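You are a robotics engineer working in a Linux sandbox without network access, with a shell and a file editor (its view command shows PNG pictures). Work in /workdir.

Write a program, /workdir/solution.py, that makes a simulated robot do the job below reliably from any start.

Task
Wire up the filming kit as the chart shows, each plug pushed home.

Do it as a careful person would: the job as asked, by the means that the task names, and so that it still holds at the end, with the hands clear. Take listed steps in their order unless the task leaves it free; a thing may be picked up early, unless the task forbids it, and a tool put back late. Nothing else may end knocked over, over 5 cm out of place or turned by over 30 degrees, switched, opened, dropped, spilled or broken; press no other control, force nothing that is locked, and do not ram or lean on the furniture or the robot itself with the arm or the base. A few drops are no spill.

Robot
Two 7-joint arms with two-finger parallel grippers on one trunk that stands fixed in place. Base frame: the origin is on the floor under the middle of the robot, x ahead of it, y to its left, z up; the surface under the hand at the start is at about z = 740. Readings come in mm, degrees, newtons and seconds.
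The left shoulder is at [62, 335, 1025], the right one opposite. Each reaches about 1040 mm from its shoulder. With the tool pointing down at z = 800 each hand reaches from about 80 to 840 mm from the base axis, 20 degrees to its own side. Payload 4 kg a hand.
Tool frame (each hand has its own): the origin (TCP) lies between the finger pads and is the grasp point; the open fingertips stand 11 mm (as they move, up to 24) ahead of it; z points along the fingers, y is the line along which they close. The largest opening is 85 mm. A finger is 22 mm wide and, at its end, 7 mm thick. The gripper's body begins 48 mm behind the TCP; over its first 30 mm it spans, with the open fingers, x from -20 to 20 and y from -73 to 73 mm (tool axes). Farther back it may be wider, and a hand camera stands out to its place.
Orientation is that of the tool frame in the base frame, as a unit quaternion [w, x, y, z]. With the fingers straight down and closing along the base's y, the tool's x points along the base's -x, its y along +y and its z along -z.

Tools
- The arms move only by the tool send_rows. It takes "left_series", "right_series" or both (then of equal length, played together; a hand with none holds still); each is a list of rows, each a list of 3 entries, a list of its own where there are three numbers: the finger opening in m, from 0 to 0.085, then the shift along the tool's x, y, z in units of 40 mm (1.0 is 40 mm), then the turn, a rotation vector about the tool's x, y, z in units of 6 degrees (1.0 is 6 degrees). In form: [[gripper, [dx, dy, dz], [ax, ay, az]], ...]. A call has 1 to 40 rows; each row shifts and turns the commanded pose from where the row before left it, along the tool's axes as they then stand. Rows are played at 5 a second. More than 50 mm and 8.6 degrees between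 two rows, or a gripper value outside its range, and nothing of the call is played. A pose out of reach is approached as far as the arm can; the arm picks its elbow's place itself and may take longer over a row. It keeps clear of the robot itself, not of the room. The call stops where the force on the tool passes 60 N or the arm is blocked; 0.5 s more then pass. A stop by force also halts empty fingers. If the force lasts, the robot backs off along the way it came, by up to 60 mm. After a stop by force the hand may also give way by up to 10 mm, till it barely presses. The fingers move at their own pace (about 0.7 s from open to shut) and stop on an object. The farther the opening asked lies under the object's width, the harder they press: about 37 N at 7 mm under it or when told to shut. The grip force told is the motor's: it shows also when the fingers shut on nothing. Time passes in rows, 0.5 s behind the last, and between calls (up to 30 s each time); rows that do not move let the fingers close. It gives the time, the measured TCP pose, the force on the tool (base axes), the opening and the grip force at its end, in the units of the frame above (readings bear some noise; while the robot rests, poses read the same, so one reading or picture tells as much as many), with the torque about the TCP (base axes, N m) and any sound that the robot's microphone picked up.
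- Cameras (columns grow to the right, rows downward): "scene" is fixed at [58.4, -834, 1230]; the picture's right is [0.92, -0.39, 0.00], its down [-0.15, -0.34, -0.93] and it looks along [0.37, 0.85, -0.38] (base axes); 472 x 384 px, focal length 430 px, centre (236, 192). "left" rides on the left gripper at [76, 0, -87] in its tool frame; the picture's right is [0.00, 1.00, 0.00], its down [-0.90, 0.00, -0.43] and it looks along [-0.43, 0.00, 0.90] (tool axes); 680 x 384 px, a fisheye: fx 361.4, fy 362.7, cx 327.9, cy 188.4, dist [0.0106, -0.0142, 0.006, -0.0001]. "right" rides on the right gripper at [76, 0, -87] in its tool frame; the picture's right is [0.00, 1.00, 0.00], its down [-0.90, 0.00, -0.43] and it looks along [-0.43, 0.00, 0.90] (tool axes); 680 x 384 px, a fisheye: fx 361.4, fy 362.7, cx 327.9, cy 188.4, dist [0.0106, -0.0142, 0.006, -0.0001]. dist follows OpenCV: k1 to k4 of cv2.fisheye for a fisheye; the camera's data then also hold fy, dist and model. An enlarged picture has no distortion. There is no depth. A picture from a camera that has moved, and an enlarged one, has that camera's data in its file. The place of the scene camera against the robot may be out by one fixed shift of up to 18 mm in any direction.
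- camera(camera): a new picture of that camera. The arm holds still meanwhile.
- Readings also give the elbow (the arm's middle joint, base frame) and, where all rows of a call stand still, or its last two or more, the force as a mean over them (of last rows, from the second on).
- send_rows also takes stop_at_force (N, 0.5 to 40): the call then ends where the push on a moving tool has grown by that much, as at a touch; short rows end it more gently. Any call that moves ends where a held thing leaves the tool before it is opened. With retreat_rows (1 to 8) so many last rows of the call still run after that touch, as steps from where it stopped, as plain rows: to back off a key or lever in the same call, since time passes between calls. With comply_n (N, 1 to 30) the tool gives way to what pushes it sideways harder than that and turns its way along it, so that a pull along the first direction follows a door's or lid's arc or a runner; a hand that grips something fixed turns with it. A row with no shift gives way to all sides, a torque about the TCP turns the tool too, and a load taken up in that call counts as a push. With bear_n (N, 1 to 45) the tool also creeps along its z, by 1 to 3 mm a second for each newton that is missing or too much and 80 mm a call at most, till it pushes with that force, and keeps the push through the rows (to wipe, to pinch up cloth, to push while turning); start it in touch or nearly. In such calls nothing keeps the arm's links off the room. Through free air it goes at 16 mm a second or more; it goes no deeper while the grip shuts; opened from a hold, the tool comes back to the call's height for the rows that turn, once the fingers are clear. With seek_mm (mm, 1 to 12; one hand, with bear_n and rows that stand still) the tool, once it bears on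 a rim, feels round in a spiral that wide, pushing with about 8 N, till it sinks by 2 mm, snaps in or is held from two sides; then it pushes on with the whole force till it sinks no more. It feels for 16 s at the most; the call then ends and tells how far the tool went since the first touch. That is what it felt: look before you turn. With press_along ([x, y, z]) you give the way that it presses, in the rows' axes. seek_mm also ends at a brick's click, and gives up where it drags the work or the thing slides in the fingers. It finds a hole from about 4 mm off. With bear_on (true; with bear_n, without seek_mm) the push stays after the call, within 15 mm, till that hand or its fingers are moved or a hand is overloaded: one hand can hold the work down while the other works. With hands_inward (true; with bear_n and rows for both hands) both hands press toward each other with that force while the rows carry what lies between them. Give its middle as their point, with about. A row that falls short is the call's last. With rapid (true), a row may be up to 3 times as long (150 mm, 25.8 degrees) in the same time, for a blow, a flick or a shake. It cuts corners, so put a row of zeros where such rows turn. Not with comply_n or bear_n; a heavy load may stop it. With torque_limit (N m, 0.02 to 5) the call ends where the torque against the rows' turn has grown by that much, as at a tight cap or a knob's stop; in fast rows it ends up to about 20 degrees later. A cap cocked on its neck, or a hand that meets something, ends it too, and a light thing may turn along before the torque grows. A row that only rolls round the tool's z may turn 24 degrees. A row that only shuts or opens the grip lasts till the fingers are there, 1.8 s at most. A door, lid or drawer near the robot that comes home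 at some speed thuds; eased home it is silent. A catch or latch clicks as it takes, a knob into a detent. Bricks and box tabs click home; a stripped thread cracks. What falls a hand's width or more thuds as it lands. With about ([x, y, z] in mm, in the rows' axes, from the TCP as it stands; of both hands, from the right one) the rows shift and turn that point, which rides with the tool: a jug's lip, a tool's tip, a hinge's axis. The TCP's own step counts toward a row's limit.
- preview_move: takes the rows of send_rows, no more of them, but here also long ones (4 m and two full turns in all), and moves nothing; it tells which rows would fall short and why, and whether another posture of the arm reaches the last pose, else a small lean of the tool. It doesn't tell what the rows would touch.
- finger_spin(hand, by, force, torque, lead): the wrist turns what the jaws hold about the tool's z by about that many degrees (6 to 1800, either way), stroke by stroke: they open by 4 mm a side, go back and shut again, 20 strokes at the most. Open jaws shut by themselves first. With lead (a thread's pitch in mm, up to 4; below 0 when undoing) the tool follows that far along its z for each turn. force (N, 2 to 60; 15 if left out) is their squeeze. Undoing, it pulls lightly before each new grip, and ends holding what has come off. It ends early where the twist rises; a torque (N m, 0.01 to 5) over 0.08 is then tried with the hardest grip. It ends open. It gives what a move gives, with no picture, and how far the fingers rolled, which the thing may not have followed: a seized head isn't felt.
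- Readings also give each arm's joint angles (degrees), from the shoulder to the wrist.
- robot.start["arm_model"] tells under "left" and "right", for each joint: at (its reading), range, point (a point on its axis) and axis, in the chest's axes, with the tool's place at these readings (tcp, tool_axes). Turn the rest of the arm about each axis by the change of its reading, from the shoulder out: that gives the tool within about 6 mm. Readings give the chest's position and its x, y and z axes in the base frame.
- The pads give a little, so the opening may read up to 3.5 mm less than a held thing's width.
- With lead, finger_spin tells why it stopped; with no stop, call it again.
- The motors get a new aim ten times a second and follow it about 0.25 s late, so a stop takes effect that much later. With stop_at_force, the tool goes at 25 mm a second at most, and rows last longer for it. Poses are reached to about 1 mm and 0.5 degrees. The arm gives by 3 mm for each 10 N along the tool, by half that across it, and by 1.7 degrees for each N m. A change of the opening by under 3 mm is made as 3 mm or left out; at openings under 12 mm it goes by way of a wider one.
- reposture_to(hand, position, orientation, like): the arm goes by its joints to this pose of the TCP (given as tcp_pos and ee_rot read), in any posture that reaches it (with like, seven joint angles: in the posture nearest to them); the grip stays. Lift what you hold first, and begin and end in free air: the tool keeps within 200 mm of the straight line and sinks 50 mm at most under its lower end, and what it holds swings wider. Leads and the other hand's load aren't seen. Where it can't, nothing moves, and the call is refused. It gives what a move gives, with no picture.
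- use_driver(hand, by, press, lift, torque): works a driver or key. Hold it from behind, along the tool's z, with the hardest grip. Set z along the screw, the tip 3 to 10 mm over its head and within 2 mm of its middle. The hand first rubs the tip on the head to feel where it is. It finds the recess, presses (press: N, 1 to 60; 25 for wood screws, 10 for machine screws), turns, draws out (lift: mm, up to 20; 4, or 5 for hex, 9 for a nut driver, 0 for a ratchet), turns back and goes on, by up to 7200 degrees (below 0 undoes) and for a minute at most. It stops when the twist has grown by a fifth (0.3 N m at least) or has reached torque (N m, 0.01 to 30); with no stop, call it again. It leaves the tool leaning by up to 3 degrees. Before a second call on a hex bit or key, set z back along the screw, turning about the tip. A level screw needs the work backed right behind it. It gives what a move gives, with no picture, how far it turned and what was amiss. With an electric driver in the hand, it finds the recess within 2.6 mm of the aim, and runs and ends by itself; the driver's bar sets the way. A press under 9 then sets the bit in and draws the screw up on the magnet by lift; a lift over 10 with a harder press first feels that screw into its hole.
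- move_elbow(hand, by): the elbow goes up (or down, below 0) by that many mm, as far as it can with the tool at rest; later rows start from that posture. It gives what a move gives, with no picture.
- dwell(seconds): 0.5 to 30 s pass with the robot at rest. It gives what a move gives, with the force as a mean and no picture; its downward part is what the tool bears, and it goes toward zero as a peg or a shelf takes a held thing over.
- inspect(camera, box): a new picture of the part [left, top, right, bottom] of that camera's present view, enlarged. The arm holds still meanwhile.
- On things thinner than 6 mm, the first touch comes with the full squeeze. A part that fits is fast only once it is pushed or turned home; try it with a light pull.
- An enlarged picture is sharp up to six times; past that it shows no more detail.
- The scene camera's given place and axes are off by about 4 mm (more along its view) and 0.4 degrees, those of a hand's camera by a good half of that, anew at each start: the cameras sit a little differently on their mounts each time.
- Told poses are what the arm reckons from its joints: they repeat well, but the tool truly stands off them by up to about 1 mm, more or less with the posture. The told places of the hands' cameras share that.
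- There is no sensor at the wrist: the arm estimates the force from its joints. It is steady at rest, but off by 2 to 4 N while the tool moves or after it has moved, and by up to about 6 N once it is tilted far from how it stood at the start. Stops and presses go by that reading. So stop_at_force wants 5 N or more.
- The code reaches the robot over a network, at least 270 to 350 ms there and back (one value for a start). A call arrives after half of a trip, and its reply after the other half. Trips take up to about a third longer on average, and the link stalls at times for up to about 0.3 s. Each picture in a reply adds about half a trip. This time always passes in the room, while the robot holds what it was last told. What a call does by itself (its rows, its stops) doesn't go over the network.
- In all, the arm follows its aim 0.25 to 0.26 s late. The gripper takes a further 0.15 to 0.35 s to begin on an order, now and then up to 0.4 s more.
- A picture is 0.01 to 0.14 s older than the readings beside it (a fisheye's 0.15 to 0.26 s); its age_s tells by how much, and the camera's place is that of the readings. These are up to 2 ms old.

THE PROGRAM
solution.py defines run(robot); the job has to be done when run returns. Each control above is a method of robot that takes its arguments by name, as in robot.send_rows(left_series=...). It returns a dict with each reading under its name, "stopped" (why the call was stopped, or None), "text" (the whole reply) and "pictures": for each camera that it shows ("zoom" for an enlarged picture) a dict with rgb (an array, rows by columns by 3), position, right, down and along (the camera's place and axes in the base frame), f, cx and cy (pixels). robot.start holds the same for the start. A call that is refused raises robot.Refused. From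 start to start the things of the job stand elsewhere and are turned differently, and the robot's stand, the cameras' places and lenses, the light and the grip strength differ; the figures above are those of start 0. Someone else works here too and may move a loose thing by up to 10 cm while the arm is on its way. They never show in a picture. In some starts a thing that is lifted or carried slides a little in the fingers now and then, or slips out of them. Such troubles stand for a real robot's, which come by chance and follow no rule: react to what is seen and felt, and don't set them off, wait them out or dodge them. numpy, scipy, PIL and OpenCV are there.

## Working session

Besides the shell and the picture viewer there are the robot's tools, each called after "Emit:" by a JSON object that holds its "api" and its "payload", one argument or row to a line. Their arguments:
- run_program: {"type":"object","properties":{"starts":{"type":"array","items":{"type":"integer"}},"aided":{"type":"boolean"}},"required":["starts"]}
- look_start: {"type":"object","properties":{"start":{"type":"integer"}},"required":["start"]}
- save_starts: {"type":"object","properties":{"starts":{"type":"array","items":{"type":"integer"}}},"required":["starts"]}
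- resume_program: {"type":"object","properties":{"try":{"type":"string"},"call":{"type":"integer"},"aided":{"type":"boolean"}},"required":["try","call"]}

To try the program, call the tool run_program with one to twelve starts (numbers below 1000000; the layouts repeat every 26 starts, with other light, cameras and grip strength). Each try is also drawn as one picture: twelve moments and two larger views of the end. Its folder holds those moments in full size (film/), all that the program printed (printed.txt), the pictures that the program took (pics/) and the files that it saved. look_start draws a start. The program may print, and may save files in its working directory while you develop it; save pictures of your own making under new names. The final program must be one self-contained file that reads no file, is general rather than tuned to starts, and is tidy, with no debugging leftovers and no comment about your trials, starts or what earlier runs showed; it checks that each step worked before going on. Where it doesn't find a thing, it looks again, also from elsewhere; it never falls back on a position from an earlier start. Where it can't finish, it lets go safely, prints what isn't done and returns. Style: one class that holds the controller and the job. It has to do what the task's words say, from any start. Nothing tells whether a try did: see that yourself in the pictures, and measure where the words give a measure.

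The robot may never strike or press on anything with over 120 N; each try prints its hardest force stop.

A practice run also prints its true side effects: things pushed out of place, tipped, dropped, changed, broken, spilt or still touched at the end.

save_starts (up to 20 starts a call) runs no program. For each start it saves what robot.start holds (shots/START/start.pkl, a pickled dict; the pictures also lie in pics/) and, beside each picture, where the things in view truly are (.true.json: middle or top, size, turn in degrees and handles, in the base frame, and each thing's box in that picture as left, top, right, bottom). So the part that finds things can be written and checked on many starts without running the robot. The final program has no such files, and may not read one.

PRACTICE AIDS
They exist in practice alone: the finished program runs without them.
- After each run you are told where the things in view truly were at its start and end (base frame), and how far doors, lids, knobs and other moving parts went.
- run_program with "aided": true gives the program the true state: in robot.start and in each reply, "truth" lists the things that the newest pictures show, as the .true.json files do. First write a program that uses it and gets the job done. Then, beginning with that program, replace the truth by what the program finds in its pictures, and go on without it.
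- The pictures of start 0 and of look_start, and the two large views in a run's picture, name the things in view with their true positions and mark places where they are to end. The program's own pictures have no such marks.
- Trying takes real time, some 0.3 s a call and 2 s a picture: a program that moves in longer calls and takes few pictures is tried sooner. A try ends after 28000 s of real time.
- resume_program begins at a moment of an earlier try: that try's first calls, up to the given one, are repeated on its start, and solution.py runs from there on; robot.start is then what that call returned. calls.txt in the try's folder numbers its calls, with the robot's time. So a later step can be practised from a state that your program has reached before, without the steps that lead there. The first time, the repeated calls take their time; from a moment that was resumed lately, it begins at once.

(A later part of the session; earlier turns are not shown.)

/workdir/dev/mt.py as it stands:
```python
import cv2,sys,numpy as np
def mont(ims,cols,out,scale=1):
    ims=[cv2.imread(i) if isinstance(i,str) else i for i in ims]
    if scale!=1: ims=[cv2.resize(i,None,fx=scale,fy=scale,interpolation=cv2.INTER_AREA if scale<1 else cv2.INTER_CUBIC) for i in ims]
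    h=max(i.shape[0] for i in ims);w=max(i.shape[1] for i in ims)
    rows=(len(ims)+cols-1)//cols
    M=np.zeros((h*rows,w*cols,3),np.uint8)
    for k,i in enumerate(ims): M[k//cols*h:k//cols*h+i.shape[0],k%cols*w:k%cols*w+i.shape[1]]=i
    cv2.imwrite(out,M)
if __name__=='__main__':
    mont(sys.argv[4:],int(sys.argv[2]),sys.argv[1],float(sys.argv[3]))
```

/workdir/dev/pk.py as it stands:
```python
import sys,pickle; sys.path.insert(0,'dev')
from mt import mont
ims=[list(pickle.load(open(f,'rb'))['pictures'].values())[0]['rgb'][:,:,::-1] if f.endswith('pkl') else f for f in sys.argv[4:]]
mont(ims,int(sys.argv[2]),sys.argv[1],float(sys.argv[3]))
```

```bash
cd /workdir && awk '$1>=300 && $1<=440' runs/014_start14/log.txt | cut -c1-160; python3 dev/pk.py v/a.png 4 0.5 runs/014_start14/z025.png runs/014_start14/z026.png runs/014_start14/z027.png runs/014_start14/z028.png
```

```text
300   inhand z25 w 11.5 [-3.5  2.5 25.2] d [-0.6 -0.9  0.1] [-0.2  0.3  0. ] sh 0.92 [450.9 398.3 789.1] T[450. 395. 789.] 0 90
307    lined [-12.2  -0.2   0.1] [ 0.  -0.1  0. ]
309    push [-10.2   0.2   0.6] [ 1.  0. -2.]  3 
310    push [-9.3  0.1  0.7] [-2. -0.  0.]  3 
312    push [-8.1  0.4  0.3] [-2. -0. -0.]  3 
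313    push [-8.   0.3  0.4] [-4.  0.  1.]  3 
315    push [-7.4  0.   0.5] [-6.  0.  2.]  6 
317    push [-6.8  0.2  0.3] [-9.  1.  2.]  9 
318    push [-5.9  0.  -0.2] [-12.   2.   1.]  12 
320    push [-5.6  0.  -0.4] [-13.   2.   2.]  12 
321    push [-5.3  0.1 -1.2] [-13.   1.  -1.]  15 
323    push [-4.8  0.1 -1.5] [-16.   2.   1.]  18 
325    push [-4.8  0.1 -1.4] [-17.   1.   1.]  21 
326    push [-4.2 -0.3 -1.7] [-21.   2.   2.]  24 
328    push [-3.5 -0.4 -2.5] [-22.   2.   0.]  27 
330    behind 4
336    push [-26.8   0.6  -5.7] [ 0. -2. -1.]  3 
337    push [-26.    0.5  -5.8] [-2. -0. -1.]  3 
339    push [-25.8   0.5  -5.9] [-3. -1.  0.]  3 
340    push [-25.7   0.5  -5.9] [-5. -1. -0.]  6 
343    push [-26.    0.3  -5.2] [-10.  -0.   2.]  10 
345    push [-26.    0.3  -5.3] [-13.   0.   2.]  14 
347    push [-25.9   0.4  -5.2] [-16.   0.   2.]  18 
348    push [-25.9   0.3  -5.4] [-22.   0.   4.]  22 
350    push [-25.7   0.3  -5.4] [-25.  -0.   3.]  26 
352    push [-25.7   0.4  -5.6] [-28.  -1.   3.]  30 
353    push [-25.7   0.4  -5.6] [-31.  -1.   2.]  34 
355    push [-25.7   0.4  -5.8] [-36.  -1.   3.]  38 
357    push [-25.6   0.5  -5.9] [-39.  -1.   4.]  42 
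358    push [-25.6   0.3  -6.1] [-42.  -1.   3.]  46 
360    behind end w 3.2
363   gap LIGHT POWER 5.4 z26 T[480. 394. 788.] 0 94
363    behind 5.4
370    push [-29.7   0.   -4.7] [ 0. -1. -2.]  3 
372    push [-27.8   0.8  -4.6] [ 0. -0. -1.]  3 
373    push [-26.2   0.1  -4.9] [-3. -0. -1.]  3 
374    push [-26.1   0.3  -5.1] [-4. -2.  1.]  3 
376    push [-26.    0.2  -5.3] [-6. -1.  2.]  6 
379    push [-26.6   0.2  -5.4] [-11.  -1.   2.]  10 
380    push [-26.5   0.4  -5.3] [-14.  -2.   2.]  14 
382    push [-26.5   0.5  -5.4] [-16.  -2.   2.]  18 
384    push [-26.4   0.4  -5.5] [-20.  -1.   1.]  22 
386    push [-26.4   0.5  -5.6] [-24.   0.   2.]  26 
387    push [-26.3   0.6  -5.6] [-28.  -1.   3.]  30 
389    push [-26.2   0.6  -5.8] [-31.  -0.   2.]  34 
391    push [-25.9   0.2  -6.1] [-35.   1.   0.]  38 
392    push [-25.8   0.3  -6.2] [-38.  -0.   2.]  42 
394    push [-25.8   0.2  -6.5] [-43.   0.   2.]  46 
396    behind end w 3.6
400   gap LIGHT POWER 5.8 z27 T[480. 395. 788.] -2 95
400    behind 5.8
406    push [-29.9   0.4  -4.9] [-0. -0. -0.]  3 
408    push [-29.1   0.9  -4.9] [ 0. -1.  0.]  3 
409    push [-27.3   1.   -5.3] [ 1. -1.  0.]  3 
411    push [-26.4   0.   -4.6] [-3. -1. -0.]  3 
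412    push [-26.2   0.2  -4.9] [-4. -2.  1.]  3 
414    push [-26.2   0.3  -5.1] [-6. -2. -0.]  6 
417    push [-26.7   0.3  -5.1] [-9. -1.  1.]  10 
418    push [-26.8   0.5  -5. ] [-13.   0.   1.]  14 
420    push [-26.7   0.5  -5. ] [-16.  -0.   1.]  18 
422    push [-26.5   0.5  -5. ] [-19.  -1.   1.]  22 
423    push [-26.6   0.4  -5.3] [-22.  -1.   1.]  26 
425    push [-26.5   0.4  -5.3] [-26.  -1.   1.]  30 
427    push [-26.5   0.6  -5.4] [-30.  -1.   2.]  34 
428    push [-26.4   0.6  -5.9] [-33.  -0.   1.]  38 
430    push [-26.2   0.6  -6. ] [-37.  -0.   2.]  42 
432    push [-26.2   0.7  -6.3] [-42.  -0.   2.]  46 
434    behind end w 3.2
437   gap LIGHT POWER 6.43 z28 T[480. 395. 788.] -2 95
437 Setback: the red plug does not go home in LIGHT POWER.
439 Setback: it has to be tried anew.
```

View /workdir/v/a.png

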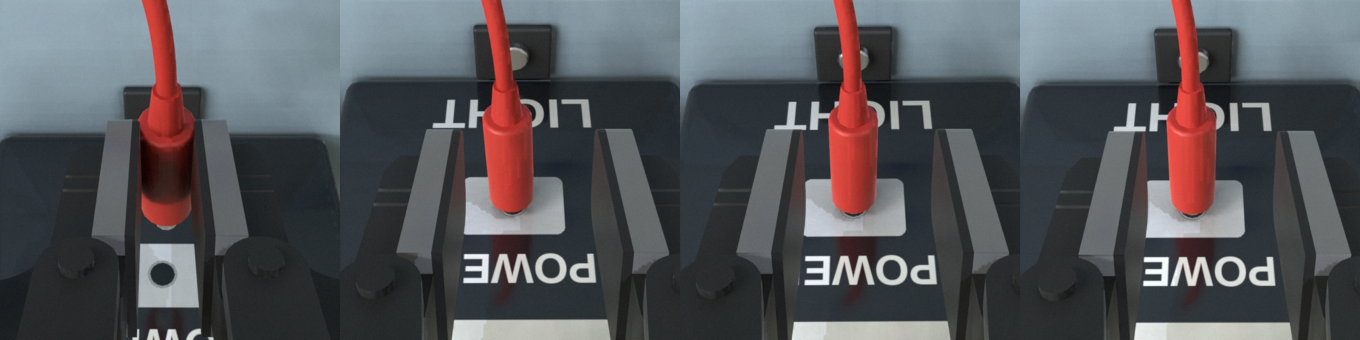

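```bash
cd /workdir && ls dev; cat dev/pp.py; python3 dev/pp.py runs/014_*/log.txt | cut -c1-260; awk '$1>=1354' runs/014_start16/log.txt | grep -v 'push' | cut -c1-170
```

```text
base.py
dbg.py
ex1.py
ex2.py
ex3.py
ex4.py
ex5.py
fit.py
kin.py
mont.py
mont2.py
mt.py
opt.py
pk.py
pp.py
sum.py
t1.py
t2.py
t3.py
t4.py
t5.py
t6.py
t7.py
t8.py
t9.py
vis.py
import sys,re
for f in sys.argv[1:]:
    cur='';print('==',f.split('/')[1]);prev=None
    for l in open(f):
        n=[[float(x) for x in g.split()] for g in re.findall(r'\[([^\]]*)\]',l)] if ' push ' in l or ' lined ' in l else 0
        if ' lined ' in l: cur+=f" L";prev=None
        elif ' behind ' in l and 'end' not in l: cur+=' B';prev=None
        elif ' push ' in l:
            F=-n[1][0]
            if prev is None or abs(F-prev)>=4 or 'SNAP' in l: cur+=f" {n[0][0]:.1f}:{F:.0f}"+'!'*('SNAP' in l); prev=F
            last=n
        elif ' gap ' in l:
            if cur: print(cur,'->',' '.join(l.split()[2:])); cur=''
        elif 'Setback' in l or 'Error' in l: print(cur,l.strip()[:150]); cur=''
== 014_start0
 95 Setback: the right arm did not get there.
 95 Setback: it has to be tried anew.
 L -14.7:0 -6.1:4 -4.5:8 -0.7:10! 0.4:14 -> CAMERA MIC -0.38 z19 T[ 485. -290. 790.] 0 89
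 L -16.1:0 -9.3:5 -5.0:12 -4.5:19 -3.4:24 0.5:20! 0.7:26 -> RECEIVER OUT -0.77 z29 T[ 485. -450. 791.] 0 89
 L -12.3:4 -12.3:10 -12.3:14 -12.2:20 L -10.1:0 -8.9:6 -6.0:11 -5.1:16 -0.9:16! -0.8:21 -> LIGHT POWER 0.16 z39 T[485. 245. 791.] 1 87
 650 Setback: the carry ended early (stopped in row 10 (left hand): the force on the tool changed by as much as was asked; the commanded pose now lies 
 660 Setback: it has to be tried anew.
 L -10.3:-1 -7.0:5 -5.8:9 -4.5:14 -3.8:18 -0.0:15! 0.2:21 -> BATTERY LIGHT 0.05 z58 T[485. 115. 790.] 0 90
 L -9.8:0 -8.4:4 -6.8:9 -6.3:14 -4.8:18 -3.9:22 0.0:18! 0.1:26 -> MONITOR VIDEO 0.02 z66 T[ 484.5 -130. 790. ] 0 89
 914 Setback: the carry ended early (stopped in row 2 (right hand): the force on the tool changed by as much as was asked; the commanded pose now lies 
 918 Setback: it has to be tried anew.
 950 Setback: the fingers missed the cable.
 953 Setback: it has to be tried anew.
 L -6.7:0 -4.5:4 -3.0:8 0.0:8! -> BATTERY SCREEN 0.98 z83 T[484.8 55. 790. ] 0 90
 L -7.9:-0 -3.3:5 -1.8:9 0.8:8! 1.4:12 -> MONITOR POWER 1.11 z90 T[484.8 -60. 791. ] 0 89
 1187 Setback: the carry ended early (stopped in row 2 (right hand): the force on the tool changed by as much as was asked; the commanded pose now lies
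 1194 Setback: it has to be tried anew.
== 014_start11
 L -15.2:0 -9.0:4 -4.4:10 -3.5:14 -2.7:18 1.3:18! 1.4:24 -> CAMERA MIC -0.13 z9 T[ 585. -190. 790.] 0 89
 L -15.7:1 -8.8:5 -4.7:12 -3.9:17 1.0:17! 1.1:24 -> RECEIVER OUT 0.55 z22 T[ 585. -350. 790.] 0 89
 L -10.8:-1 -8.5:3 -6.0:7 -4.7:12 -0.8:11! -> LIGHT POWER 0.14 z32 T[585. 345. 790.] 0 89
 541 Setback: the carry ended early (stopped in row 5 (left hand): the force on the tool changed by as much as was asked; the commanded pose now lies o
 541 Setback: it has to be tried anew.
 610 Setback: the plug is not where it was seen.
 612 Setback: it has to be tried anew.
 L -11.2:1 -9.1:6 -8.0:10 -6.6:14 -3.7:13! -> BATTERY LIGHT 0.25 z60 T[585. 215. 790.] 0 90
 L -10.3:-0 -5.9:7 -4.4:12 -3.1:17 1.1:12! 1.4:20 -> MONITOR VIDEO -0.29 z67 T[584.5 -30. 790. ] 0 90
 L -9.9:-1 -7.1:3 -5.6:8 -4.2:12 -3.2:17 1.1:12! 1.2:19 -> CAMERA VIDEO 0.51 z77 T[ 584.5 -140. 790. ] 0 89
 1020 Setback: the plug has slid too far in the fingers.
 1031 Setback: it has to be tried anew.
 L -7.9:1 -6.3:5 -5.3:9 -0.8:14! -> BATTERY SCREEN 0.34 z90 T[584.8 155. 790. ] 0 89
 1133 Setback: the carry ended early (None).
 1140 Setback: it has to be tried anew.
 1183 Setback: the plug has slid too far in the fingers.
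 1194 Setback: it has to be tried anew.
 1224 Setback: the carry ended early (stopped in row 4 (left hand): the force on the tool changed by as much as was asked; the commanded pose now lies 
 1233 Setback: it has to be tried anew.
== 014_start14
 L -14.4:-0 -10.8:5 -6.0:11 -5.4:15 -1.3:11! -1.1:19 -> RECEIVER OUT -0.74 z9 T[ 485. -300. 790.] 0 90
 L -14.8:0 -10.8:4 -6.5:8 -5.6:12 -5.2:16 -4.3:22 0.4:17! 1.3:24 -> CAMERA MIC 0.14 z16 T[ 485. -140. 790.] 0 90
 L -10.2:-1 -8.0:4 -6.8:9 -5.6:13 -4.8:17 -4.2:21 B -26.8:-0 -25.7:5 -26.0:10 -25.9:16 -25.9:22 -25.7:28 -25.7:36 -25.6:42 -> LIGHT POWER 5.4 z26 T[480. 394. 788.] 0 94
 B -29.7:-0 -26.1:4 -26.6:11 -26.5:16 -26.4:20 -26.4:24 -26.3:28 -25.9:35 -25.8:43 -> LIGHT POWER 5.8 z27 T[480. 395. 788.] -2 95
 B -29.9:0 -26.2:4 -26.7:9 -26.8:13 -26.5:19 -26.5:26 -26.5:30 -26.2:37 -26.2:42 -> LIGHT POWER 6.43 z28 T[480. 395. 788.] -2 95
 437 Setback: the red plug does not go home in LIGHT POWER.
 439 Setback: it has to be tried anew.
 L -10.8:-1 -8.0:5 -6.2:10 -4.9:14 -1.1:11! -0.5:16 -> BATTERY LIGHT 0.52 z45 T[485. 265. 790.] -180 90
 L -10.1:-0 -7.8:5 -5.9:11 -4.7:16 0.3:15! 0.4:22 -> CAMERA VIDEO -0.04 z99 T[484.5 -90. 791. ] 0 88
== 014_start16
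 L -16.3:2 -16.3:7 -16.2:15 L -15.1:-1 -14.4:4 -14.2:8 -14.1:12 -13.9:17 L -15.0:1 -14.2:6 -14.3:11 -14.0:17 -14.1:21 L -14.4:2 -10.7:6 -9.5:12 -6.7:18 -5.9:23 -4.1:30 B -28.7:-1 -27.9:3 -27.9:11 -27.9:15 -27.1:22 -23.3:19! -23.1:27 -> CAMERA MIC 0.57 z13 T[ 4
 L -16.3:2 -7.4:7 -6.0:11 -5.0:17 -1.5:19! -> RECEIVER OUT 0.24 z24 T[ 485. -350. 790.] 0 90
 L -11.5:-2 -6.1:3 -4.0:7 -0.3:10! -> BATTERY LIGHT 0.57 z31 T[484. 215. 790.] 0 89
 L -9.7:-0 -6.4:4 -4.0:10 0.4:12! -> LIGHT POWER 0.77 z43 T[485. 345. 791.] 3 88
 700 Setback: the carry ended early (stopped in row 3 (left hand): the force on the tool changed by as much as was asked; the commanded pose now lies o
 712 Setback: it has to be tried anew.
 L -10.9:-1 -7.6:3 -6.5:7 -5.8:11 -4.7:15 0.5:16! -> MONITOR VIDEO 1.44 z57 T[484.5 -30. 790. ] 0 90
 L -9.9:1 -8.4:6 -6.2:13 -2.9:12! -> CAMERA VIDEO 1.05 z64 T[ 484.5 -140. 790. ] 0 89
 879 Setback: the plug is not where it was seen.
 881 Setback: it has to be tried anew.
 L -7.8:-1 0.3:3 0.8:8 0.8:14 0.8:18 1.1:23 1.6:28 B -15.7:0 -> BATTERY SCREEN None z78 T[465.4 154.4 746. ] -159 90
 1030 Setback: no white plug shows in BATTERY SCREEN.
 1033 Setback: it has to be tried anew.
 L -7.3:0 -3.6:5 -2.1:11 1.9:15! 2.0:21 -> MONITOR POWER 1.48 z87 T[481.2 40. 791. ] -180 87
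 1171 Setback: the fingers missed the cable.
 1174 Setback: it has to be tried anew.
 L -6.7:-2 -4.5:5 -4.5:9 -4.5:15 -4.3:20 L -6.9:-0 -6.2:6 -6.2:10 -6.1:14 -4.0:18 -4.1:24 -4.0:29 B -20.7:-1 -> BATTERY SCREEN 9.46 z106 T[481.8 155. 783. ] 0 106
 B -25.9:-0 -> BATTERY SCREEN 8.46 z107 T[481.8 155. 784. ] 0 106
 B -25.1:1 -> BATTERY SCREEN 8.99 z108 T[481.8 155. 784. ] 0 106
 1535 Setback: the white plug does not go home in BATTERY SCREEN.
 1537 Setback: it has to be tried anew.
 B -25.5:-0 -> BATTERY SCREEN 12.59 z112 T[481.8 155. 784. ] 0 106
 B -30.3:1 -> BATTERY SCREEN 11.97 z113 T[481.8 155. 783. ] 0 107
 1619 Setback: the white plug does not go home in BATTERY SCREEN.
== 014_start17
 64 Setback: no room to set the plug down.
 85 Setback: it has to be tried anew.
 L -14.8:-0 -11.3:4 -9.8:9 -6.3:13 -5.8:17 -4.3:23 0.0:19! 0.5:24 -> CAMERA MIC 1.27 z13 T[535. -90. 790.] 0 90
 L -13.4:-1 -9.1:3 -4.8:8 -1.1:10! -> RECEIVER OUT 0.72 z25 T[ 535. -250. 790.] 0 89
 L -11.1:1 -6.4:7 -4.3:13 -0.0:14! -> LIGHT POWER -0.13 z42 T[535. 444. 791.] -179 88
 L -11.4:3 -8.5:7 -7.2:11 -2.7:9! -> BATTERY LIGHT 0.7 z49 T[535. 315. 790.] 179 90
 L -10.1:3 -8.7:7 -6.8:12 -6.0:20 -1.6:14! -1.4:23 -> MONITOR VIDEO 0.78 z59 T[534.5 70. 790. ] 0 90
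 L -9.4:0 -7.7:4 -6.6:9 -4.6:15 -0.4:15! -0.3:21 -> CAMERA VIDEO 0.8 z66 T[534.5 -40. 791. ] 0 87
 L -8.1:0 -4.7:5 -3.6:10 0.8:10! 0.9:15 -> BATTERY SCREEN -0.06 z73 T[534.8 255. 790. ] 0 90
 L -7.2:-0 -5.2:4 -4.4:8 -1.4:14 0.3:19! 0.5:14 -> MONITOR POWER -0.05 z80 T[534.8 140. 790. ] 0 90
== 014_start8
 L -15.7:-1 -8.0:3 -4.8:8 -1.0:10! -> RECEIVER OUT 0.19 z12 T[ 485. -450. 790.] 0 89
 L -15.0:-0 -7.2:4 -5.0:9 -0.4:13! -> CAMERA MIC -0.69 z27 T[ 489. -290. 791.] -179 89
 L -9.9:0 -8.4:4 -7.5:8 -5.9:12 -5.2:16 -1.5:14! -0.4:18 -> LIGHT POWER -0.02 z37 T[485. 245. 790.] -1 90
 L -11.1:0 -4.7:4 -1.5:9 1.2:9! -> BATTERY LIGHT -0.65 z44 T[485. 115. 791.] 0 88
 L -9.5:0 -2.4:6 -2.2:10 -0.9:15 -0.4:22 0.7:27 B -23.0:-0 -19.4:4 -19.7:11 -19.6:15 -15.5:14! -15.0:19 -> CAMERA VIDEO -0.42 z59 T[ 484.5 -240. 790. ] 0 89
 L -9.1:0 -6.0:4 -4.5:9 0.8:10! -> MONITOR VIDEO 0.48 z66 T[ 484.5 -130. 790. ] 0 90
 L -6.7:1 -4.7:6 -3.2:11 -2.8:15 0.9:12! 1.2:17 -> BATTERY SCREEN 1.09 z73 T[484.8 55. 790. ] 0 90
 L -7.2:-1 -4.8:3 -4.2:7 -3.4:13 1.1:13! -> MONITOR POWER 1.48 z80 T[484.8 -60. 790. ] 0 89
1354 STEP z102 (427, 'take_plug', 'white', array([ 282. , -210. ,  744.5]), 'left') edge 202.0
1354   take left head -128 score 0.95 BATTERY SCREEN True
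1358   port z102 [500.3 159.  790. ] [ 1.4 -1.   0. ]
1364   close z103 [ 285.7 -208.4  748.4] [-129.2   15.     0. ] T[ 282.9 -209.4  746. ] -129 90
1372   down yaw -129 open 28 cost 0 sq True [ 0.5 -0.  -0.3]  [  22.   80.  -80.   85. -109.  -62.   26.] 76
1374   inhand z104 w 14.1 [-6.7  2.4 22.3] d [2.3 2.6 0.6] [0.3 5.6 0.3] sh 0.94 [ 286.1 -211.9  748.4] T[ 285.9 -210.3  746. ] -130 89
1405   inhand z105 w 14.1 [-7.8  3.9 22.5] d [ 3.5  1.5 -0. ] [-0.1 -0.  -0.1] sh 0.78 [458.  160.1 790.3] T[456.8 156.  786. ] 0 109
1412    lined [-8.9  0.2 -0.5] [ 0.  -0.1 -0.1]
1432    lined [-9.6 -0.4 -0.4] [0.  0.1 0.1]
1452    behind 4.0
1474    behind end w 0.0
1477   gap BATTERY SCREEN 9.46 z106 T[481.8 155.  783. ] 0 106
1477    behind 9.5
1504    behind end w 0.0
1507   gap BATTERY SCREEN 8.46 z107 T[481.8 155.  784. ] 0 106
1507    behind 8.5
1532    behind end w 0.0
1535   gap BATTERY SCREEN 8.99 z108 T[481.8 155.  784. ] 0 106
1535 Setback: the white plug does not go home in BATTERY SCREEN.
1537 Setback: it has to be tried anew.
1543   gap LIGHT POWER -0.44 z109 T[485. 344. 790.] -1 91
1550   gap BATTERY LIGHT 0.89 z110 T[484. 214. 790.] 2 91
1558   gap BATTERY SCREEN 8.75 z111 T[481.8 155.  784. ] 0 106
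1558    behind 8.7
1585    behind end w 0.0
1588   gap BATTERY SCREEN 12.59 z112 T[481.8 155.  784. ] 0 106
1588    behind 12.6
1615    behind end w 0.0
1619   gap BATTERY SCREEN 11.97 z113 T[481.8 155.  783. ] 0 107
1619 Setback: the white plug does not go home in BATTERY SCREEN.
1626   gap MONITOR POWER 1.17 z114 T[481.3  40.1 790. ] 178 91
1634   gap MONITOR VIDEO 1.13 z115 T[484.5 -30.  790. ] 0 90
1641   gap CAMERA VIDEO 1.21 z116 T[ 484.5 -140.   790. ] 0 90
1656   gap CAMERA MIC 0.47 z117 T[ 485. -190.  790.] 0 90
1664   gap RECEIVER OUT 0.33 z118 T[ 485. -350.  790.] 0 90
1672 Not done: no plug is home in BATTERY SCREEN.
```

```bash
cd /workdir && d=runs/014_start16; python3 dev/pk.py v/a.png 4 0.6 $d/z103.png $d/z104.png $d/z105.png $d/z106.png; cat dev/t9.py | head -40; cat dev/base.py | head -40
```

```text
import sys,re,glob,pickle,importlib.util
import numpy as np, cv2
from types import SimpleNamespace
src=''.join(open(f'src/{n}.py').read() for n in('a_head','b_vis'))
def load(either):
    g={}; s=src
    if either: s=s.replace("    top = drops.max(1)\n","    drops = np.maximum(drops, -%f*drops)\n    top = drops.max(1)\n"%either[0]).replace("clear = drops > 0.04","clear = drops > %f"%either[1])
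    exec(s,g); return g
G=[load(e) for e in (None,(0.0,0.02),(0.5,0.02),(1.0,0.02))]
np.set_printoptions(precision=1,suppress=True)
for f in sorted(glob.glob('runs/01[23]_*/log.txt')):
    for l in open(f):
        m=re.search(r'inhand z(\d+) w (1[34]\.\d)',l)
        if not m: continue
        d=f[:-7]+f'z{int(m[1]):03d}'; P=pickle.load(open(d+'.pkl','rb'))
        v=SimpleNamespace(rgb=cv2.imread(d+'.png')[:,:,::-1],eye=P['eye'],focal=P['focal'],axes=P['axes'],centre=P['centre'])
        g=G[0]; est=np.array([float(x) for x in re.findall(r'\[([^\]]*)\]',l)[3].split()])
        T=min([t for t in P['truth'] if t['name']=='white plug'],key=lambda t:np.linalg.norm(t['centre']-est))
        R=g['turn'](g['UP'],g['heading'](P['tool'][1])); c=np.array(T['centre'])+R[:,0]*1.75
        out=f"{f[5:16]} z{m[1]} tilt {90-T['tilt']}"
        for g in G:
            p,sh=g['fit_plug']([v],'white',(c,R),(3,3,3,1,3,2),gripped=True)
            q=(g['at_level'](v,p[0],c[2])-c)@R
            out+=f" | {q[0]:4.1f} {q[1]:4.1f} {g['turn_between'](R,p[1])[1]:4.1f} {sh:.2f}"
        print(out)
import numpy as np, cv2, pickle
from scipy.spatial.transform import Rotation as Rot
np.set_printoptions(suppress=True,linewidth=200)
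def quat_R(q): return Rot.from_quat([q[1],q[2],q[3],q[0]]).as_matrix()
def R_quat(R):
    x,y,z,w=Rot.from_matrix(R).as_quat(); return [float(w),float(x),float(y),float(z)]
def tool_R(yaw,tilt):
    return Rot.from_euler('z',yaw,degrees=True).as_matrix()@Rot.from_euler('y',180-tilt,degrees=True).as_matrix()
def wrap(a): return (a+180)%360-180
def sols(h,p,R,psi):
    sg=1 if h=='left' else -1
    S=np.array([60,sg*335,1025.]); L1,L2,L3=420.8,314.3,309.5
    W=p-R[:,2]*L3; d=W-S; n=np.linalg.norm(d); u=d/n
    a=(L1**2-L2**2+n*n)/(2*n); r=np.sqrt(max(1,L1**2-a*a))
    up=np.array([0,0,1.])-u[2]*u; up/=np.linalg.norm(up); side=np.cross(up,u)
    E=S+a*u+r*(np.cos(np.radians(psi))*up+sg*np.sin(np.radians(psi))*side)
    z1=(E-S)/L1; z2=(W-E)/L2; y=np.cross(z1,z2); j4=np.degrees(np.arctan2(np.linalg.norm(y),z1@z2)); y/=np.linalg.norm(y)
    R3=np.c_[np.cross(y,z1),y,z1]; e=Rot.from_matrix(R3).as_euler('ZYZ',degrees=True)
    R4=np.c_[np.cross(y,z2),y,z2]; w=Rot.from_matrix(R4.T@R@np.diag([-1,-1,1])).as_euler('ZYZ',degrees=True)
    return np.array([-sg*e[0],e[1],sg*e[2],j4,wrap(sg*w[0]+180),-w[1],wrap(sg*w[2]+180)])
class B:
    def __init__(s,robot):
        s.r=robot; s.last=robot.start; s.n=0
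        s.g={h:min(0.085,robot.start[h+'_width']/1000) for h in('left','right')}
        s.cmd={h:s.pose(h) for h in s.g}
    def pose(s,h): return np.array(s.last[h+'_tcp_pos'],float),quat_R(s.last[h+'_ee_rot'])
    def home(s,h,p=None,R=None):
        sg=1 if h=='left' else -1
        p=np.array([420,sg*330,1100.]) if p is None else np.array(p,float);R=tool_R(0,10) if R is None else R
        s.last=s.r.reposture_to(hand=h,position=p.tolist(),orientation=R_quat(R),like=sols(h,p,R,35).tolist()); s.cmd[h]=(p,R); s.show(h,'home')
    def rows(s,h,p,R,step=40,ast=8,g=None):
        p0,R0=s.cmd[h]
        rv=Rot.from_matrix(R0.T@R).as_rotvec()
        n=int(max(1,np.ceil(np.linalg.norm(p-p0)/step),np.ceil(np.degrees(np.linalg.norm(rv))/ast)))
        if g is not None: s.g[h]=g
        out=[];Rc=R0
        for i in range(n):
            out.append([s.g[h],(Rc.T@(p-p0)/n/40).tolist(),(np.degrees(rv)/n/6).tolist()])
            Rc=Rc@Rot.from_rotvec(rv/n).as_matrix()
        return out
```

View /workdir/v/a.png

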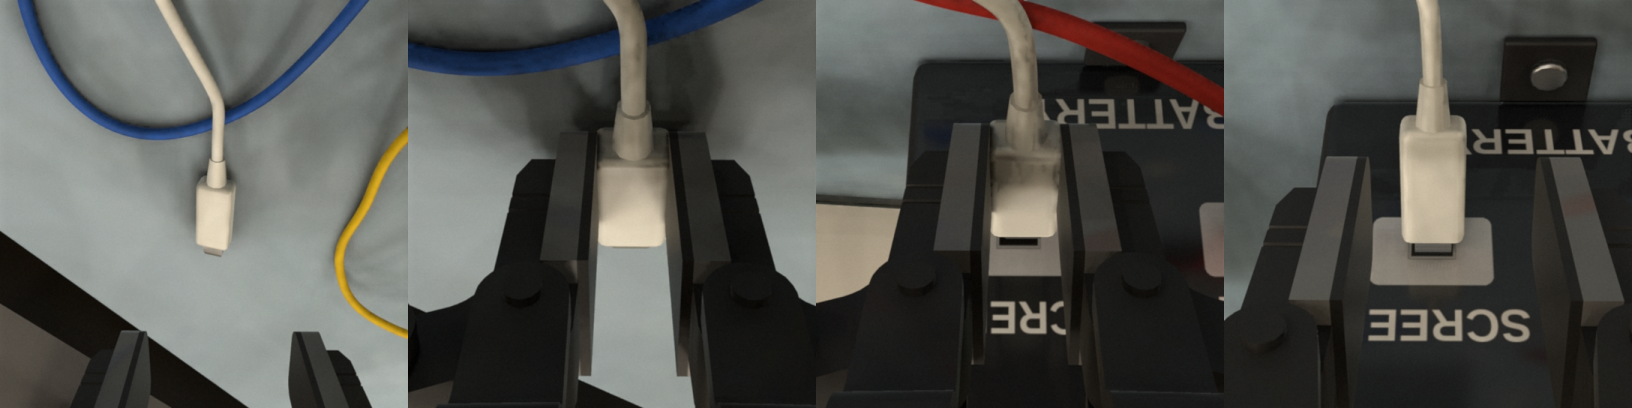

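```bash
cd /workdir && grep -v '   push' runs/014_start0/log.txt | awk '$1<230 || $1>500' | grep -v -e lined -e ' port ' | cut -c1-175
```

```text
14   reposture right [ 420.1 -299.6 1129.8] 38
26   reposture left [ 420.2  300.1 1129.7] 39
31 survey True 498.5635172273767 -121.4101227295554
37 STEP z4 (-13, 'drag_out', 'yellow', array([ 460., -220.,  746.]), None) edge 202.0
55   down yaw 84 open 18 cost 0 sq False [-0.4 -0.3  0.4]  [-51.  81. -86. 128. -99. -62.  10.] 81
57   set_down w 5.3 [ 398.3 -251.8  767.5] 84 -> [ 316.6 -341.5  767.1] 84
82 STEP z7 (25, 'drag_out', 'yellow', array([ 460., -220.,  746.]), None) edge 202.5
95   reposture right [ 419.7 -300.1 1129.9] 39
95 Setback: the right arm did not get there.
95 Setback: it has to be tried anew.
101 STEP z10 (52, 'take_plug', 'yellow', array([ 316., -298.,  746.]), 'right') edge 201.5
101   take right head 105 score 0.86 CAMERA MIC True
108   close z11 [ 320.6 -299.   749.1] [108.1  11.8   0. ] T[ 318.5 -297.9  746. ] 105 89
111   close z12 [ 321.1 -298.2  748.9] [110.   11.3   0. ] T[ 318.5 -297.9  746. ] 105 89
119   down yaw 155 open 51 cost 27 sq False [-0.2  0.2 -0.2]  [ -46.   95.  -99.  122. -110.  -96.   77.] 100
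121   set_down w 11.6 [ 324.7 -299.   768.9] 155 -> [ 401.  -203.9  767.8] 81
150 STEP z14 (1, 'take_plug', 'yellow', array([ 402., -189.,  746.]), 'right') edge 202.0
150   take right head 82 score 1.00 CAMERA MIC True
163   close z16 [ 402.8 -194.8  746. ] [81.4  0.   0. ] T[ 402.7 -193.   746. ] 81 90
171   down yaw 81 open 26 cost 0 sq True [-0.1  0.1  0.6]  [-42.  71. -77. 128. -97. -49.  -1.] 69
173   inhand z17 w 11.9 [-3.2  0.5 25. ] d [ 0.5  0.5 -0. ] [-0.5 -5.8  0. ] sh 0.91 [ 402.4 -194.2  746. ] T[ 402.7 -193.   746. ] 81 90
183   inhand z18 w 11.9 [-4.2 -0.4 25.4] d [ 1.  -1.  -0.1] [-0.2 -0.4  0. ] sh 0.94 [ 446.  -290.1  789.4] T[ 447. -291.  790.] -1 90
216   gap CAMERA MIC -0.38 z19 T[ 485. -290.  790.] 0 89
226 STEP z21 (100, 'drag_out', 'yellow', array([ 460., -218.,  746.]), None) edge 202.0
513 STEP z41 (170, 'drag_out', 'red', array([204., 219., 740.]), None) edge 202.0
529   down yaw -177 open 18 cost 0 sq False [-0.   0.1  0.3]  [ -24.   93.  -98.  136. -112.  -89.   64.] 99
530   set_down w 2.6 [219.3 219.2 767.5] -177 -> [321.   39.1 767.1] -177
562 STEP z44 (170, 'drag_out', 'red', array([204.,  81., 740.]), None) edge 202.0
578   down yaw -175 open 18 cost 0 sq False [-0.9 -1.1  0.2]  [  -3.   90.  -94.  123. -109.  -82.   56.] 94
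580   set_down w 2.6 [218.1  84.  766.6] -175 -> [321.  355.  767.1] -175
617 STEP z47 (170, 'drag_out', 'red', array([205., 256., 740.]), None) edge 202.0
634   down yaw 165 open 18 cost 0 sq False [-0.3 -0.2  0.3]  [ -24.   91.  -96.  136. -114.  -92.   81.] 96
636   set_down w 2.3 [218.5 251.4 767.4] 165 -> [320.9  41.6 767.1] 165
650   SHORT left [320.9  41.6 792.1] 165 [322.3  55.5 866.1] 166 [   1.   79.  -98.   96. -122.  -99.   92.] stopped in row 10 (left hand): the force on the tool changed by as
650 Setback: the carry ended early (stopped in row 10 (left hand): the force on the tool changed by as much as was asked; the commanded pose now lies on the row's line, as far
650   let_go [322.3  55.5 866.1] 2.3
660 Setback: it has to be tried anew.
670 STEP z50 (208, 'drag_out', 'red', array([204., 103., 740.]), None) edge 202.0
686   down yaw -165 open 18 cost 0 sq False [ 0.3 -0.   0.3]  [  -9.   82.  -87.  128. -110.  -70.   50.] 83
688   set_down w 2.6 [218.7 103.1 767.5] -165 -> [320.9 343.  767.1] -165
722 STEP z53 (148, 'take_plug', 'red', array([262., 296., 746.]), 'right') edge 202.5
722   take right head 90 score 0.99 BATTERY LIGHT True
737   close z55 [259.8 294.1 746. ] [90.9  0.   0. ] T[261. 295. 746.] 91 90
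745   down yaw 91 open 26 cost 0 sq True [ 0.2 -0.3 -0.4]  [  40.   68.  -59.   84. -109.  -46.  -25.] 54
747   inhand z56 w 11.9 [-4.   0.6 24.5] d [ 0.8  0.1 -0. ] [-0.  -3.8  0. ] sh 0.90 [259.7 294.9 746. ] T[261. 295. 746.] 91 90
766   inhand z57 w 11.9 [-3.7  0.  24.4] d [-0.3 -0.5  0. ] [ 0.2 -0.8  0. ] sh 0.89 [446.9 114.9 790.7] T[449. 114. 791.] 0 90
796   gap BATTERY LIGHT 0.05 z58 T[485. 115. 790.] 0 90
807 STEP z60 (268, 'take_plug', 'blue', array([382., -12., 746.]), 'right') edge 202.0
807   take right head -68 score 0.93 MONITOR VIDEO True
821   close z62 [379.5  -9.8 746. ] [-70.3   0.    0. ] T[382.2 -12.5 746. ] -71 90
824   close z63 [380.  -10.3 746. ] [-70.7   0.    0. ] T[382.2 -12.5 746. ] -71 90
832   down yaw -41 open 50 cost 12 sq True [-0.1 -0.1  0.1]  [  30.   57.  -50.  103. -112.  -67. -154.] 41
834   inhand z64 w 21.1 [-8.4 -0.1 26.5] d [ 5.9  0.  -0. ] [ 1.3 -2.3 -0.1] sh 0.90 [384.5 -14.1 746. ] T[386.4 -16.3 746. ] -40 90
846   inhand z65 w 21.1 [-8.3 -0.  26.4] d [-0.1  0.1  0. ] [-1.  -0.1 -0.6] sh 0.98 [ 449.8 -129.   791.1] T[ 451.5 -130.   791. ] 0 90
880   gap MONITOR VIDEO 0.02 z66 T[ 484.5 -130.   790. ] 0 89
890 STEP z68 (246, 'drag_out', 'blue', array([ 439., -125.,  746.]), None) edge 202.0
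908   down yaw -7 open 18 cost 6 sq False [-0.  -0.7  0.1]  [  13.   48.  -48.  131.  -87.  -49. -140.] 34
910   set_down w 2.0 [ 380.  -118.5  767.3] -7 -> [ 313.  -118.   767.1] -7
914   SHORT right [ 313.  -118.   792.1] -7 [ 385.9 -120.5  823.8] -8 [   8.   39.  -53.  128. -101.  -48. -126.] stopped in row 2 (right hand): the force on the tool changed 
914 Setback: the carry ended early (stopped in row 2 (right hand): the force on the tool changed by as much as was asked; the commanded pose now lies on the row's line, as far
914   let_go [ 385.9 -120.5  823.8] 2.0
918 Setback: it has to be tried anew.
926 STEP z71 (321, 'drag_out', 'blue', array([ 463., -130.,  746.]), None) edge 201.5
948   down yaw 159 open 18 cost 0 sq False [0.3 0.4 3.9] stopped in row 11 (right hand): the force on the tool changed by as much as was asked; the commanded pose now lies on 
950 Setback: the fingers missed the cable.
950   let_go [ 347.6 -134.8  770.7] 0.0
953 Setback: it has to be tried anew.
964 STEP z74 (390, 'take_plug', 'white', array([337. ,  71. , 744.5]), 'left') edge 202.5
964   take left head -120 score 0.95 BATTERY SCREEN True
974   close z76 [332.5  68.1 749. ] [-123.4   17.6    0. ] T[337.   74.5 744. ] -124 90
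983   down yaw -123 open 28 cost 0 sq True [ 0.6 -0.3  0.4]  [ -18.   73.  -78.  119. -110.  -54.   30.] 70
984   inhand z77 w 13.9 [-3.1 -0.9 21.2] d [-1.  -0.2 -0.3] [ 0.2 13.2 -0.1] sh 0.84 [332.9  69.  749. ] T[337.   74.5 745. ] -123 90
984   set_down w 13.9 [339.2  77.1 767.9] -123 -> [278.3 199.3 763.6] 167
1014 STEP z79 (391, 'take_plug', 'white', array([281. , 121. , 744.5]), 'left') edge 202.5
1014   take left head -128 score 0.95 BATTERY SCREEN True
1021   close z80 [277.3 118.8 744.5] [-130.1    0.     0. ] T[280.9 121.7 744. ] -130 90
1029   down yaw -130 open 28 cost 0 sq True [ 0.2 -0.3  0.2]  [ -22.   67.  -74.  130. -111.  -46.   36.] 64
1030   inhand z81 w 13.9 [-0.8 -0.6 25.3] d [-1.6 -0.1 -0. ] [-0.5  1.8  0. ] sh 0.91 [278.3 120.  744.5] T[280.9 121.7 745. ] -130 90
1043   inhand z82 w 13.9 [ 1.3 -0.9 24.5] d [-2.3 -0.3 -0.1] [ 0.7  0.3 -0.3] sh 0.91 [451.   53.4 790.1] T[450.7  54.  790. ] -1 90
1068   gap BATTERY SCREEN 0.98 z83 T[484.8  55.  790. ] 0 90
1075 STEP z85 (395, 'take_plug', 'white', array([255. , 191. , 744.5]), 'left') edge 202.0
1075   take left head 150 score 0.97 MONITOR POWER True
1090   close z87 [251.4 194.9 744.5] [147.6   0.    0. ] T[254.5 194.  745. ] 147 89
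1098   down yaw 148 open 28 cost 0 sq True [-0.1  0.  -0.4]  [ -12.   84.  -89.  124. -114.  -90.  101.] 86
1100   inhand z88 w 13.9 [-1.3  0.9 24.7] d [-1.4  1.  -0. ] [0.4 2.3 0.1] sh 0.98 [252.  193.3 744.5] T[253.5 192.9 745. ] 148 89
1125   inhand z89 w 13.9 [-0.8 -1.1 24.5] d [-0.6 -2.  -0. ] [-1.   0.2 -0. ] sh 0.94 [453.  -62.7 789.3] T[451.7 -61.  790. ] -1 89
1152   gap MONITOR POWER 1.11 z90 T[484.8 -60.  791. ] 0 89
1162 STEP z92 (396, 'drag_out', 'blue', array([ 463., -129.,  746.]), None) edge 202.5
1182   down yaw -8 open 18 cost 6 sq False [ 0.  -0.5  0.1]  [   7.   51.  -53.  131.  -85.  -54. -139.] 39
1184   set_down w 3.3 [ 391.2 -128.3  767.1] -8 -> [313.5 -67.9 767.1] -8
1187   SHORT right [313.5 -67.9 792.1] -8 [ 396.3 -129.5  809.9] -8 [   3.   44.  -58.  128.  -96.  -53. -129.] stopped in row 2 (right hand): the force on the tool changed by
1187 Setback: the carry ended early (stopped in row 2 (right hand): the force on the tool changed by as much as was asked; the commanded pose now lies on the row's line, as fa
1187   let_go [ 396.3 -129.5  809.9] 3.3
1194 Setback: it has to be tried anew.
1202 STEP z95 (471, 'drag_out', 'blue', array([ 461., -129.,  746.]), None) edge 202.0
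1220   down yaw 4 open 18 cost 6 sq False [ 0.4 -0.5  0.1]  [  -0.   53.  -57.  133.  -79.  -53. -127.] 43
1221   set_down w 2.0 [ 402.4 -135.8  767.2] 4 -> [ 313.  -105.3  767.1] 4
1244 STEP z98 (321, 'drag_out', 'blue', array([ 420., -128.,  746.]), None) edge 202.0
1266   down yaw 152 open 18 cost 0 sq False [ 0.4 -0.8  0.3]  [ -12.  100. -104.  116. -102.  -94.   46.] 108
1267   set_down w 2.6 [304.2 -85.8 767.3] 152 -> [245.6 -85.5 767.1] 152
1289 Not done: no plug is home in CAMERA VIDEO.
```

```bash
cd /workdir && d=runs/014_start0; python3 dev/pk.py v/a.png 3 0.6 $d/z003.png $d/z004.png $d/z040.png $d/z041.png $d/z043.png $d/z044.png $d/z046.png $d/z047.png  $d/z067.png $d/z068.png $d/z097.png $d/z098.png
```

```text
(no output)
```

View /workdir/v/a.png

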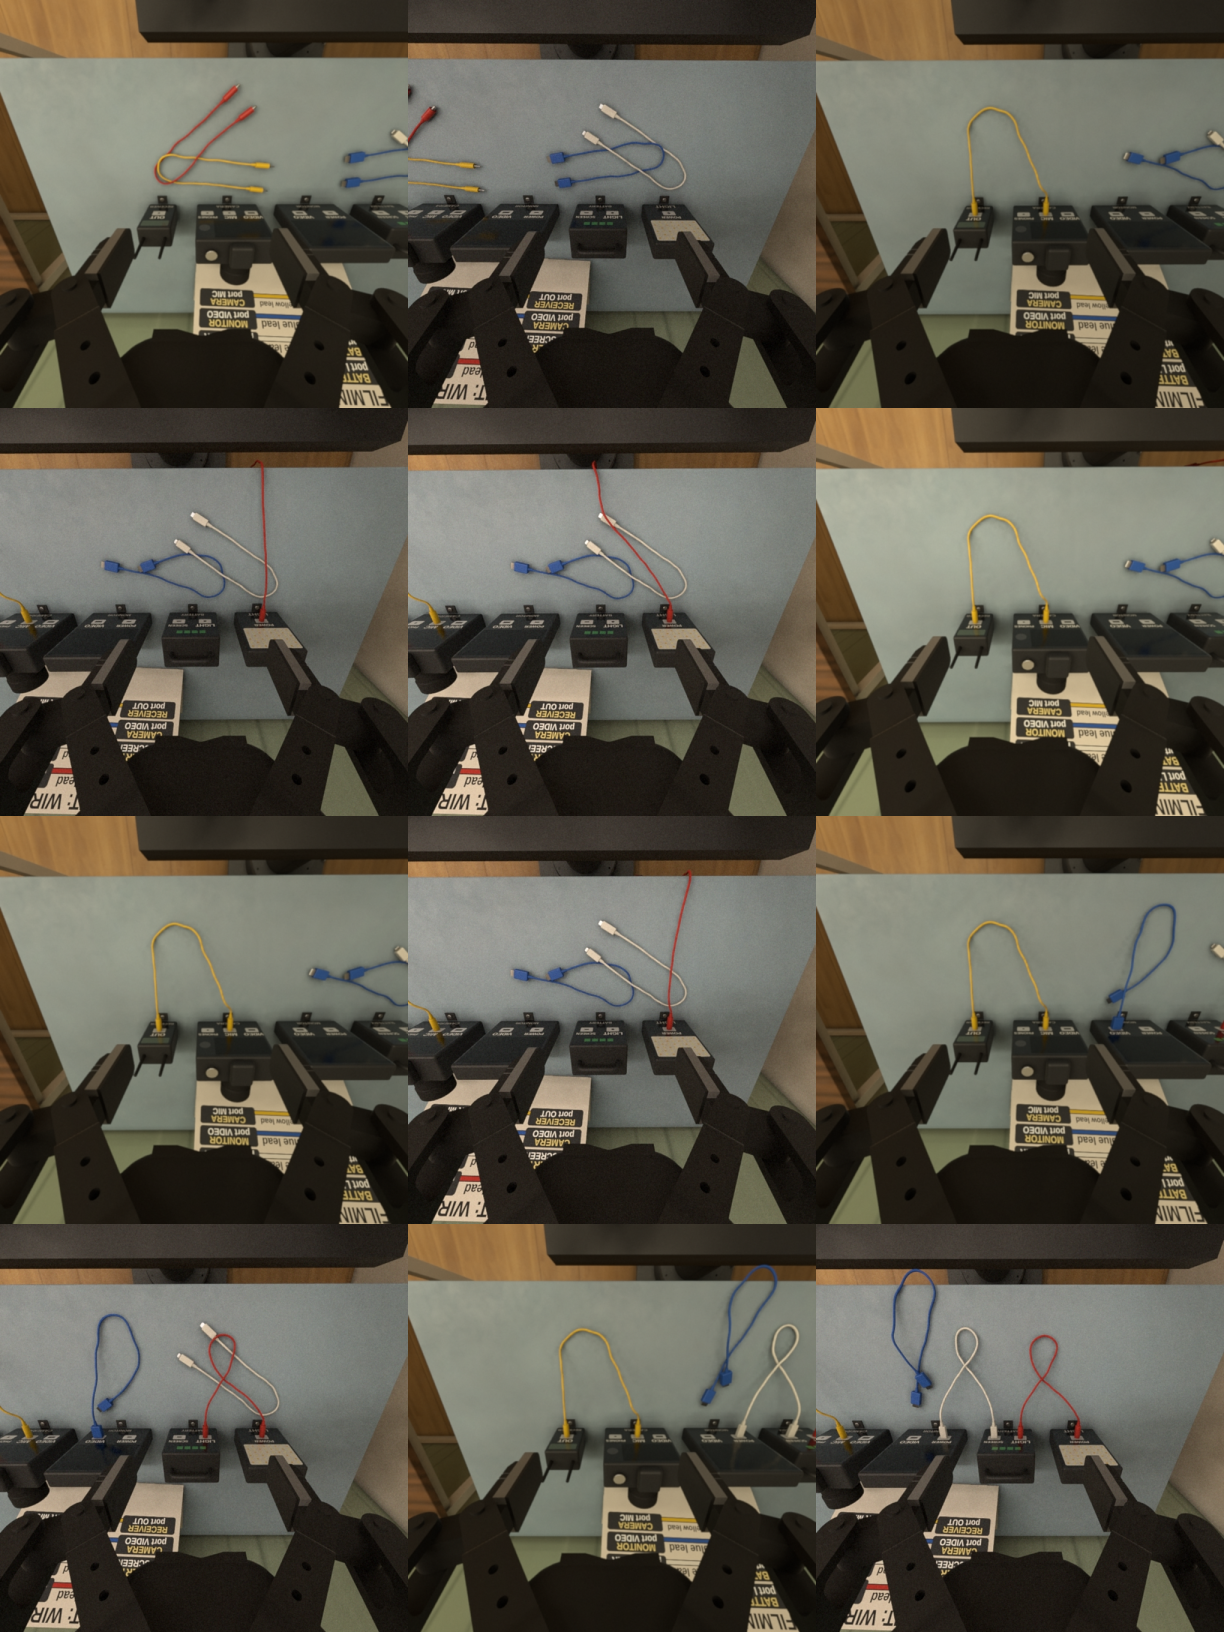

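```bash
cd /workdir && grep -v '   push' runs/014_start11/log.txt | awk '$1>975' | grep -v -e lined -e ' port ' | cut -c1-195; d=runs/014_start11; python3 dev/pk.py v/a.png 4 0.55 $(for i in 79 82 83 84 86 88 89 92 94 97 99 101; do printf "$d/z%03d.png " $i; done)
```

```text
982 STEP z79 (390, 'take_plug', 'white', array([346. ,  29. , 744.5]), 'left') edge 301.5
982   take left head -105 score 0.98 MONITOR POWER True
995   close z81 [346.7  25.  749.3] [-103.2   18.5    0. ] T[345.6  30.3 744. ] -103 90
1003   down yaw -103 open 28 cost 0 sq True [0.6 0.1 0.5]  [-13.  74. -79. 120. -98. -52.  -2.] 71
1005   inhand z82 w 14.0 [-0.3  1.9 20.5] d [-4.   2.6 -1.3] [-0.2 -3.3  0. ] sh 0.75 [350.2  28.5 749.3] T[348.6  29.3 745. ] -102 90
1020   inhand z83 w 14.0 [-7.3  3.5 26. ] d [ 7.5  1.7 -0. ] [ 0.5 12.8  0.2] sh 0.82 [563.   44.4 790.6] T[554.8  41.  786. ] 0 106
1020 Setback: the plug has slid too far in the fingers.
1020   let_go [542.   40.9 807.6] 14.0
1027   SHORT left [479.5  40.8 768.4] 0 [479.   40.9 770.6] 0 [  12.   65.  -60.  119.  -70.  -75. -135.] stopped in row 2 (left hand): the force on the tool changed by as much as was asked; the 
1031 Setback: it has to be tried anew.
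1038 STEP z85 (391, 'take_plug', 'white', array([493. ,  41. , 744.5]), 'left') edge 301.0
1038   take left head -22 score 0.98 BATTERY SCREEN True
1049   close z87 [493.   43.2 744.5] [-22.3   0.    0. ] T[491.6  40.3 745. ] -22 89
1057   down yaw -22 open 28 cost 0 sq True [0.1 0.2 0.2]  [ -5.  69. -72. 114. -81. -64. -90.] 64
1059   inhand z88 w 14.0 [-3.6  3.4 26.3] d [ 1.6  3.4 -0. ] [ 0.4 -1.3  0.2] sh 0.92 [495.7  45.8 744.5] T[493.6  43.3 745. ] -22 89
1070   inhand z89 w 14.0 [-3.3  3.6 26.2] d [-0.3  0.2  0. ] [-0.2 -0.  -0.1] sh 0.88 [554.  158.3 789.9] T[552.8 155.  790. ] 0 89
1097   gap BATTERY SCREEN 0.34 z90 T[584.8 155.  790. ] 0 89
1106 STEP z92 (432, 'take_plug', 'white', array([402. ,  -2. , 744.5]), 'right') edge 302.0
1106   take right head -105 score 0.78 MONITOR POWER True
1114   close z93 [405.2  -2.6 748.7] [-100.7  -16.1    0. ] T[406.7  -2.7 744. ] -100 90
1122   down yaw 79 open 23 cost 16 sq False [-0.3 -0.   0.1]  [ -5.  62. -64. 116. -97. -38. -27.] 53
1124   set_down w 14.0 [404.4  -6.6 767.9] 79 -> [376.6  46.8 766. ] 55
1133   SHORT right [376.6  46.8 791. ] 55 [380.4  43.9 791.4] 54 [   5.   64.  -66.  131.  -51.  -55. -101.] None [5.8, -6.4, -1.1] 56 clock: 1132.7 left_tcp_pos: [400.8, 470.2, 1100.0] left_ee_r
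1133 Setback: the carry ended early (None).
1133   let_go [380.4  43.9 791.4] 14.0
1140   SHORT right [380.7  43.9 880. ] 54 [377.8  47.  878.9] 55 [ -0.  48. -72. 128. -72. -42. -89.] None [0.9, -0.7, -1.9] 49 clock: 1140.5 left_tcp_pos: [400.7, 470.3, 1100.1] left_ee_rot: [0.
1140 Setback: it has to be tried anew.
1148 STEP z95 (406, 'take_plug', 'white', array([393. ,  40. , 744.5]), 'left') edge 301.0
1148   take left head -120 score 0.99 MONITOR POWER True
1159   close z96 [394.1  32.3 748. ] [-123.7   13.6    0. ] T[398.1  38.5 747. ] -120 88
1162   close z97 [397.8  34.2 749.8] [-120.4   20.6    0. ] T[398.1  38.5 747. ] -120 88
1170   down yaw -120 open 23 cost 6 sq True [ 0.5 -0.1  1.9]  [ -15.   89.  -93.  106. -102.  -75.   30.] 92
1172   inhand z98 w 14.0 [-0.4  1.3 20.2] d [-2.9  2.  -1.1] [-0.1 -1.2 -0.1] sh 0.87 [401.1  35.8 749.8] T[400.1  37.5 745. ] -121 87
1183   inhand z99 w 14.0 [ 7.7  3.5 13.7] d [-10.9   2.2   0. ] [  0.6 -15.3  -0. ] sh 0.93 [543.2  46.  788.8] T[554.7  43.  784. ] -1 107
1183 Setback: the plug has slid too far in the fingers.
1183   let_go [540.5  42.4 804.3] 14.0
1194 Setback: it has to be tried anew.
1201 STEP z101 (438, 'take_plug', 'white', array([491. ,   4. , 744.5]), 'left') edge 301.0
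1201   take left head -38 score 0.81 MONITOR POWER True
1209   close z102 [489.6   5.7 744.5] [-42.2   0.    0. ] T[487.3   4.8 745. ] -42 89
1217   down yaw -57 open 34 cost 20 sq False [ 0.6 -0.3 -0.1]  [-10.  81. -84. 108. -83. -67. -44.] 80
1218   set_down w 14.0 [484.6  14.8 768.4] -57 -> [419.7 -35.4 768.4] -79
1224   SHORT left [419.7 -35.4 793.4] -79 [456.9 -10.5 836.9] -68 [ -8.  75. -91. 106. -94. -70. -32.] stopped in row 4 (left hand): the force on the tool changed by as much as was asked; the com
1224 Setback: the carry ended early (stopped in row 4 (left hand): the force on the tool changed by as much as was asked; the commanded pose now lies on the row's line, as far along as the tool g
1224   let_go [456.9 -10.5 836.9] 2.8
1229   SHORT left [456.8 -10.2 768.8] -68 [459.8 -10.3 776.4] -68 [ -8.  80. -85. 109. -85. -65. -36.] stopped in row 2 (left hand): the force on the tool changed by as much as was asked; the com
1233 Setback: it has to be tried anew.
1241 Not done: no plug is home in MONITOR POWER.
```

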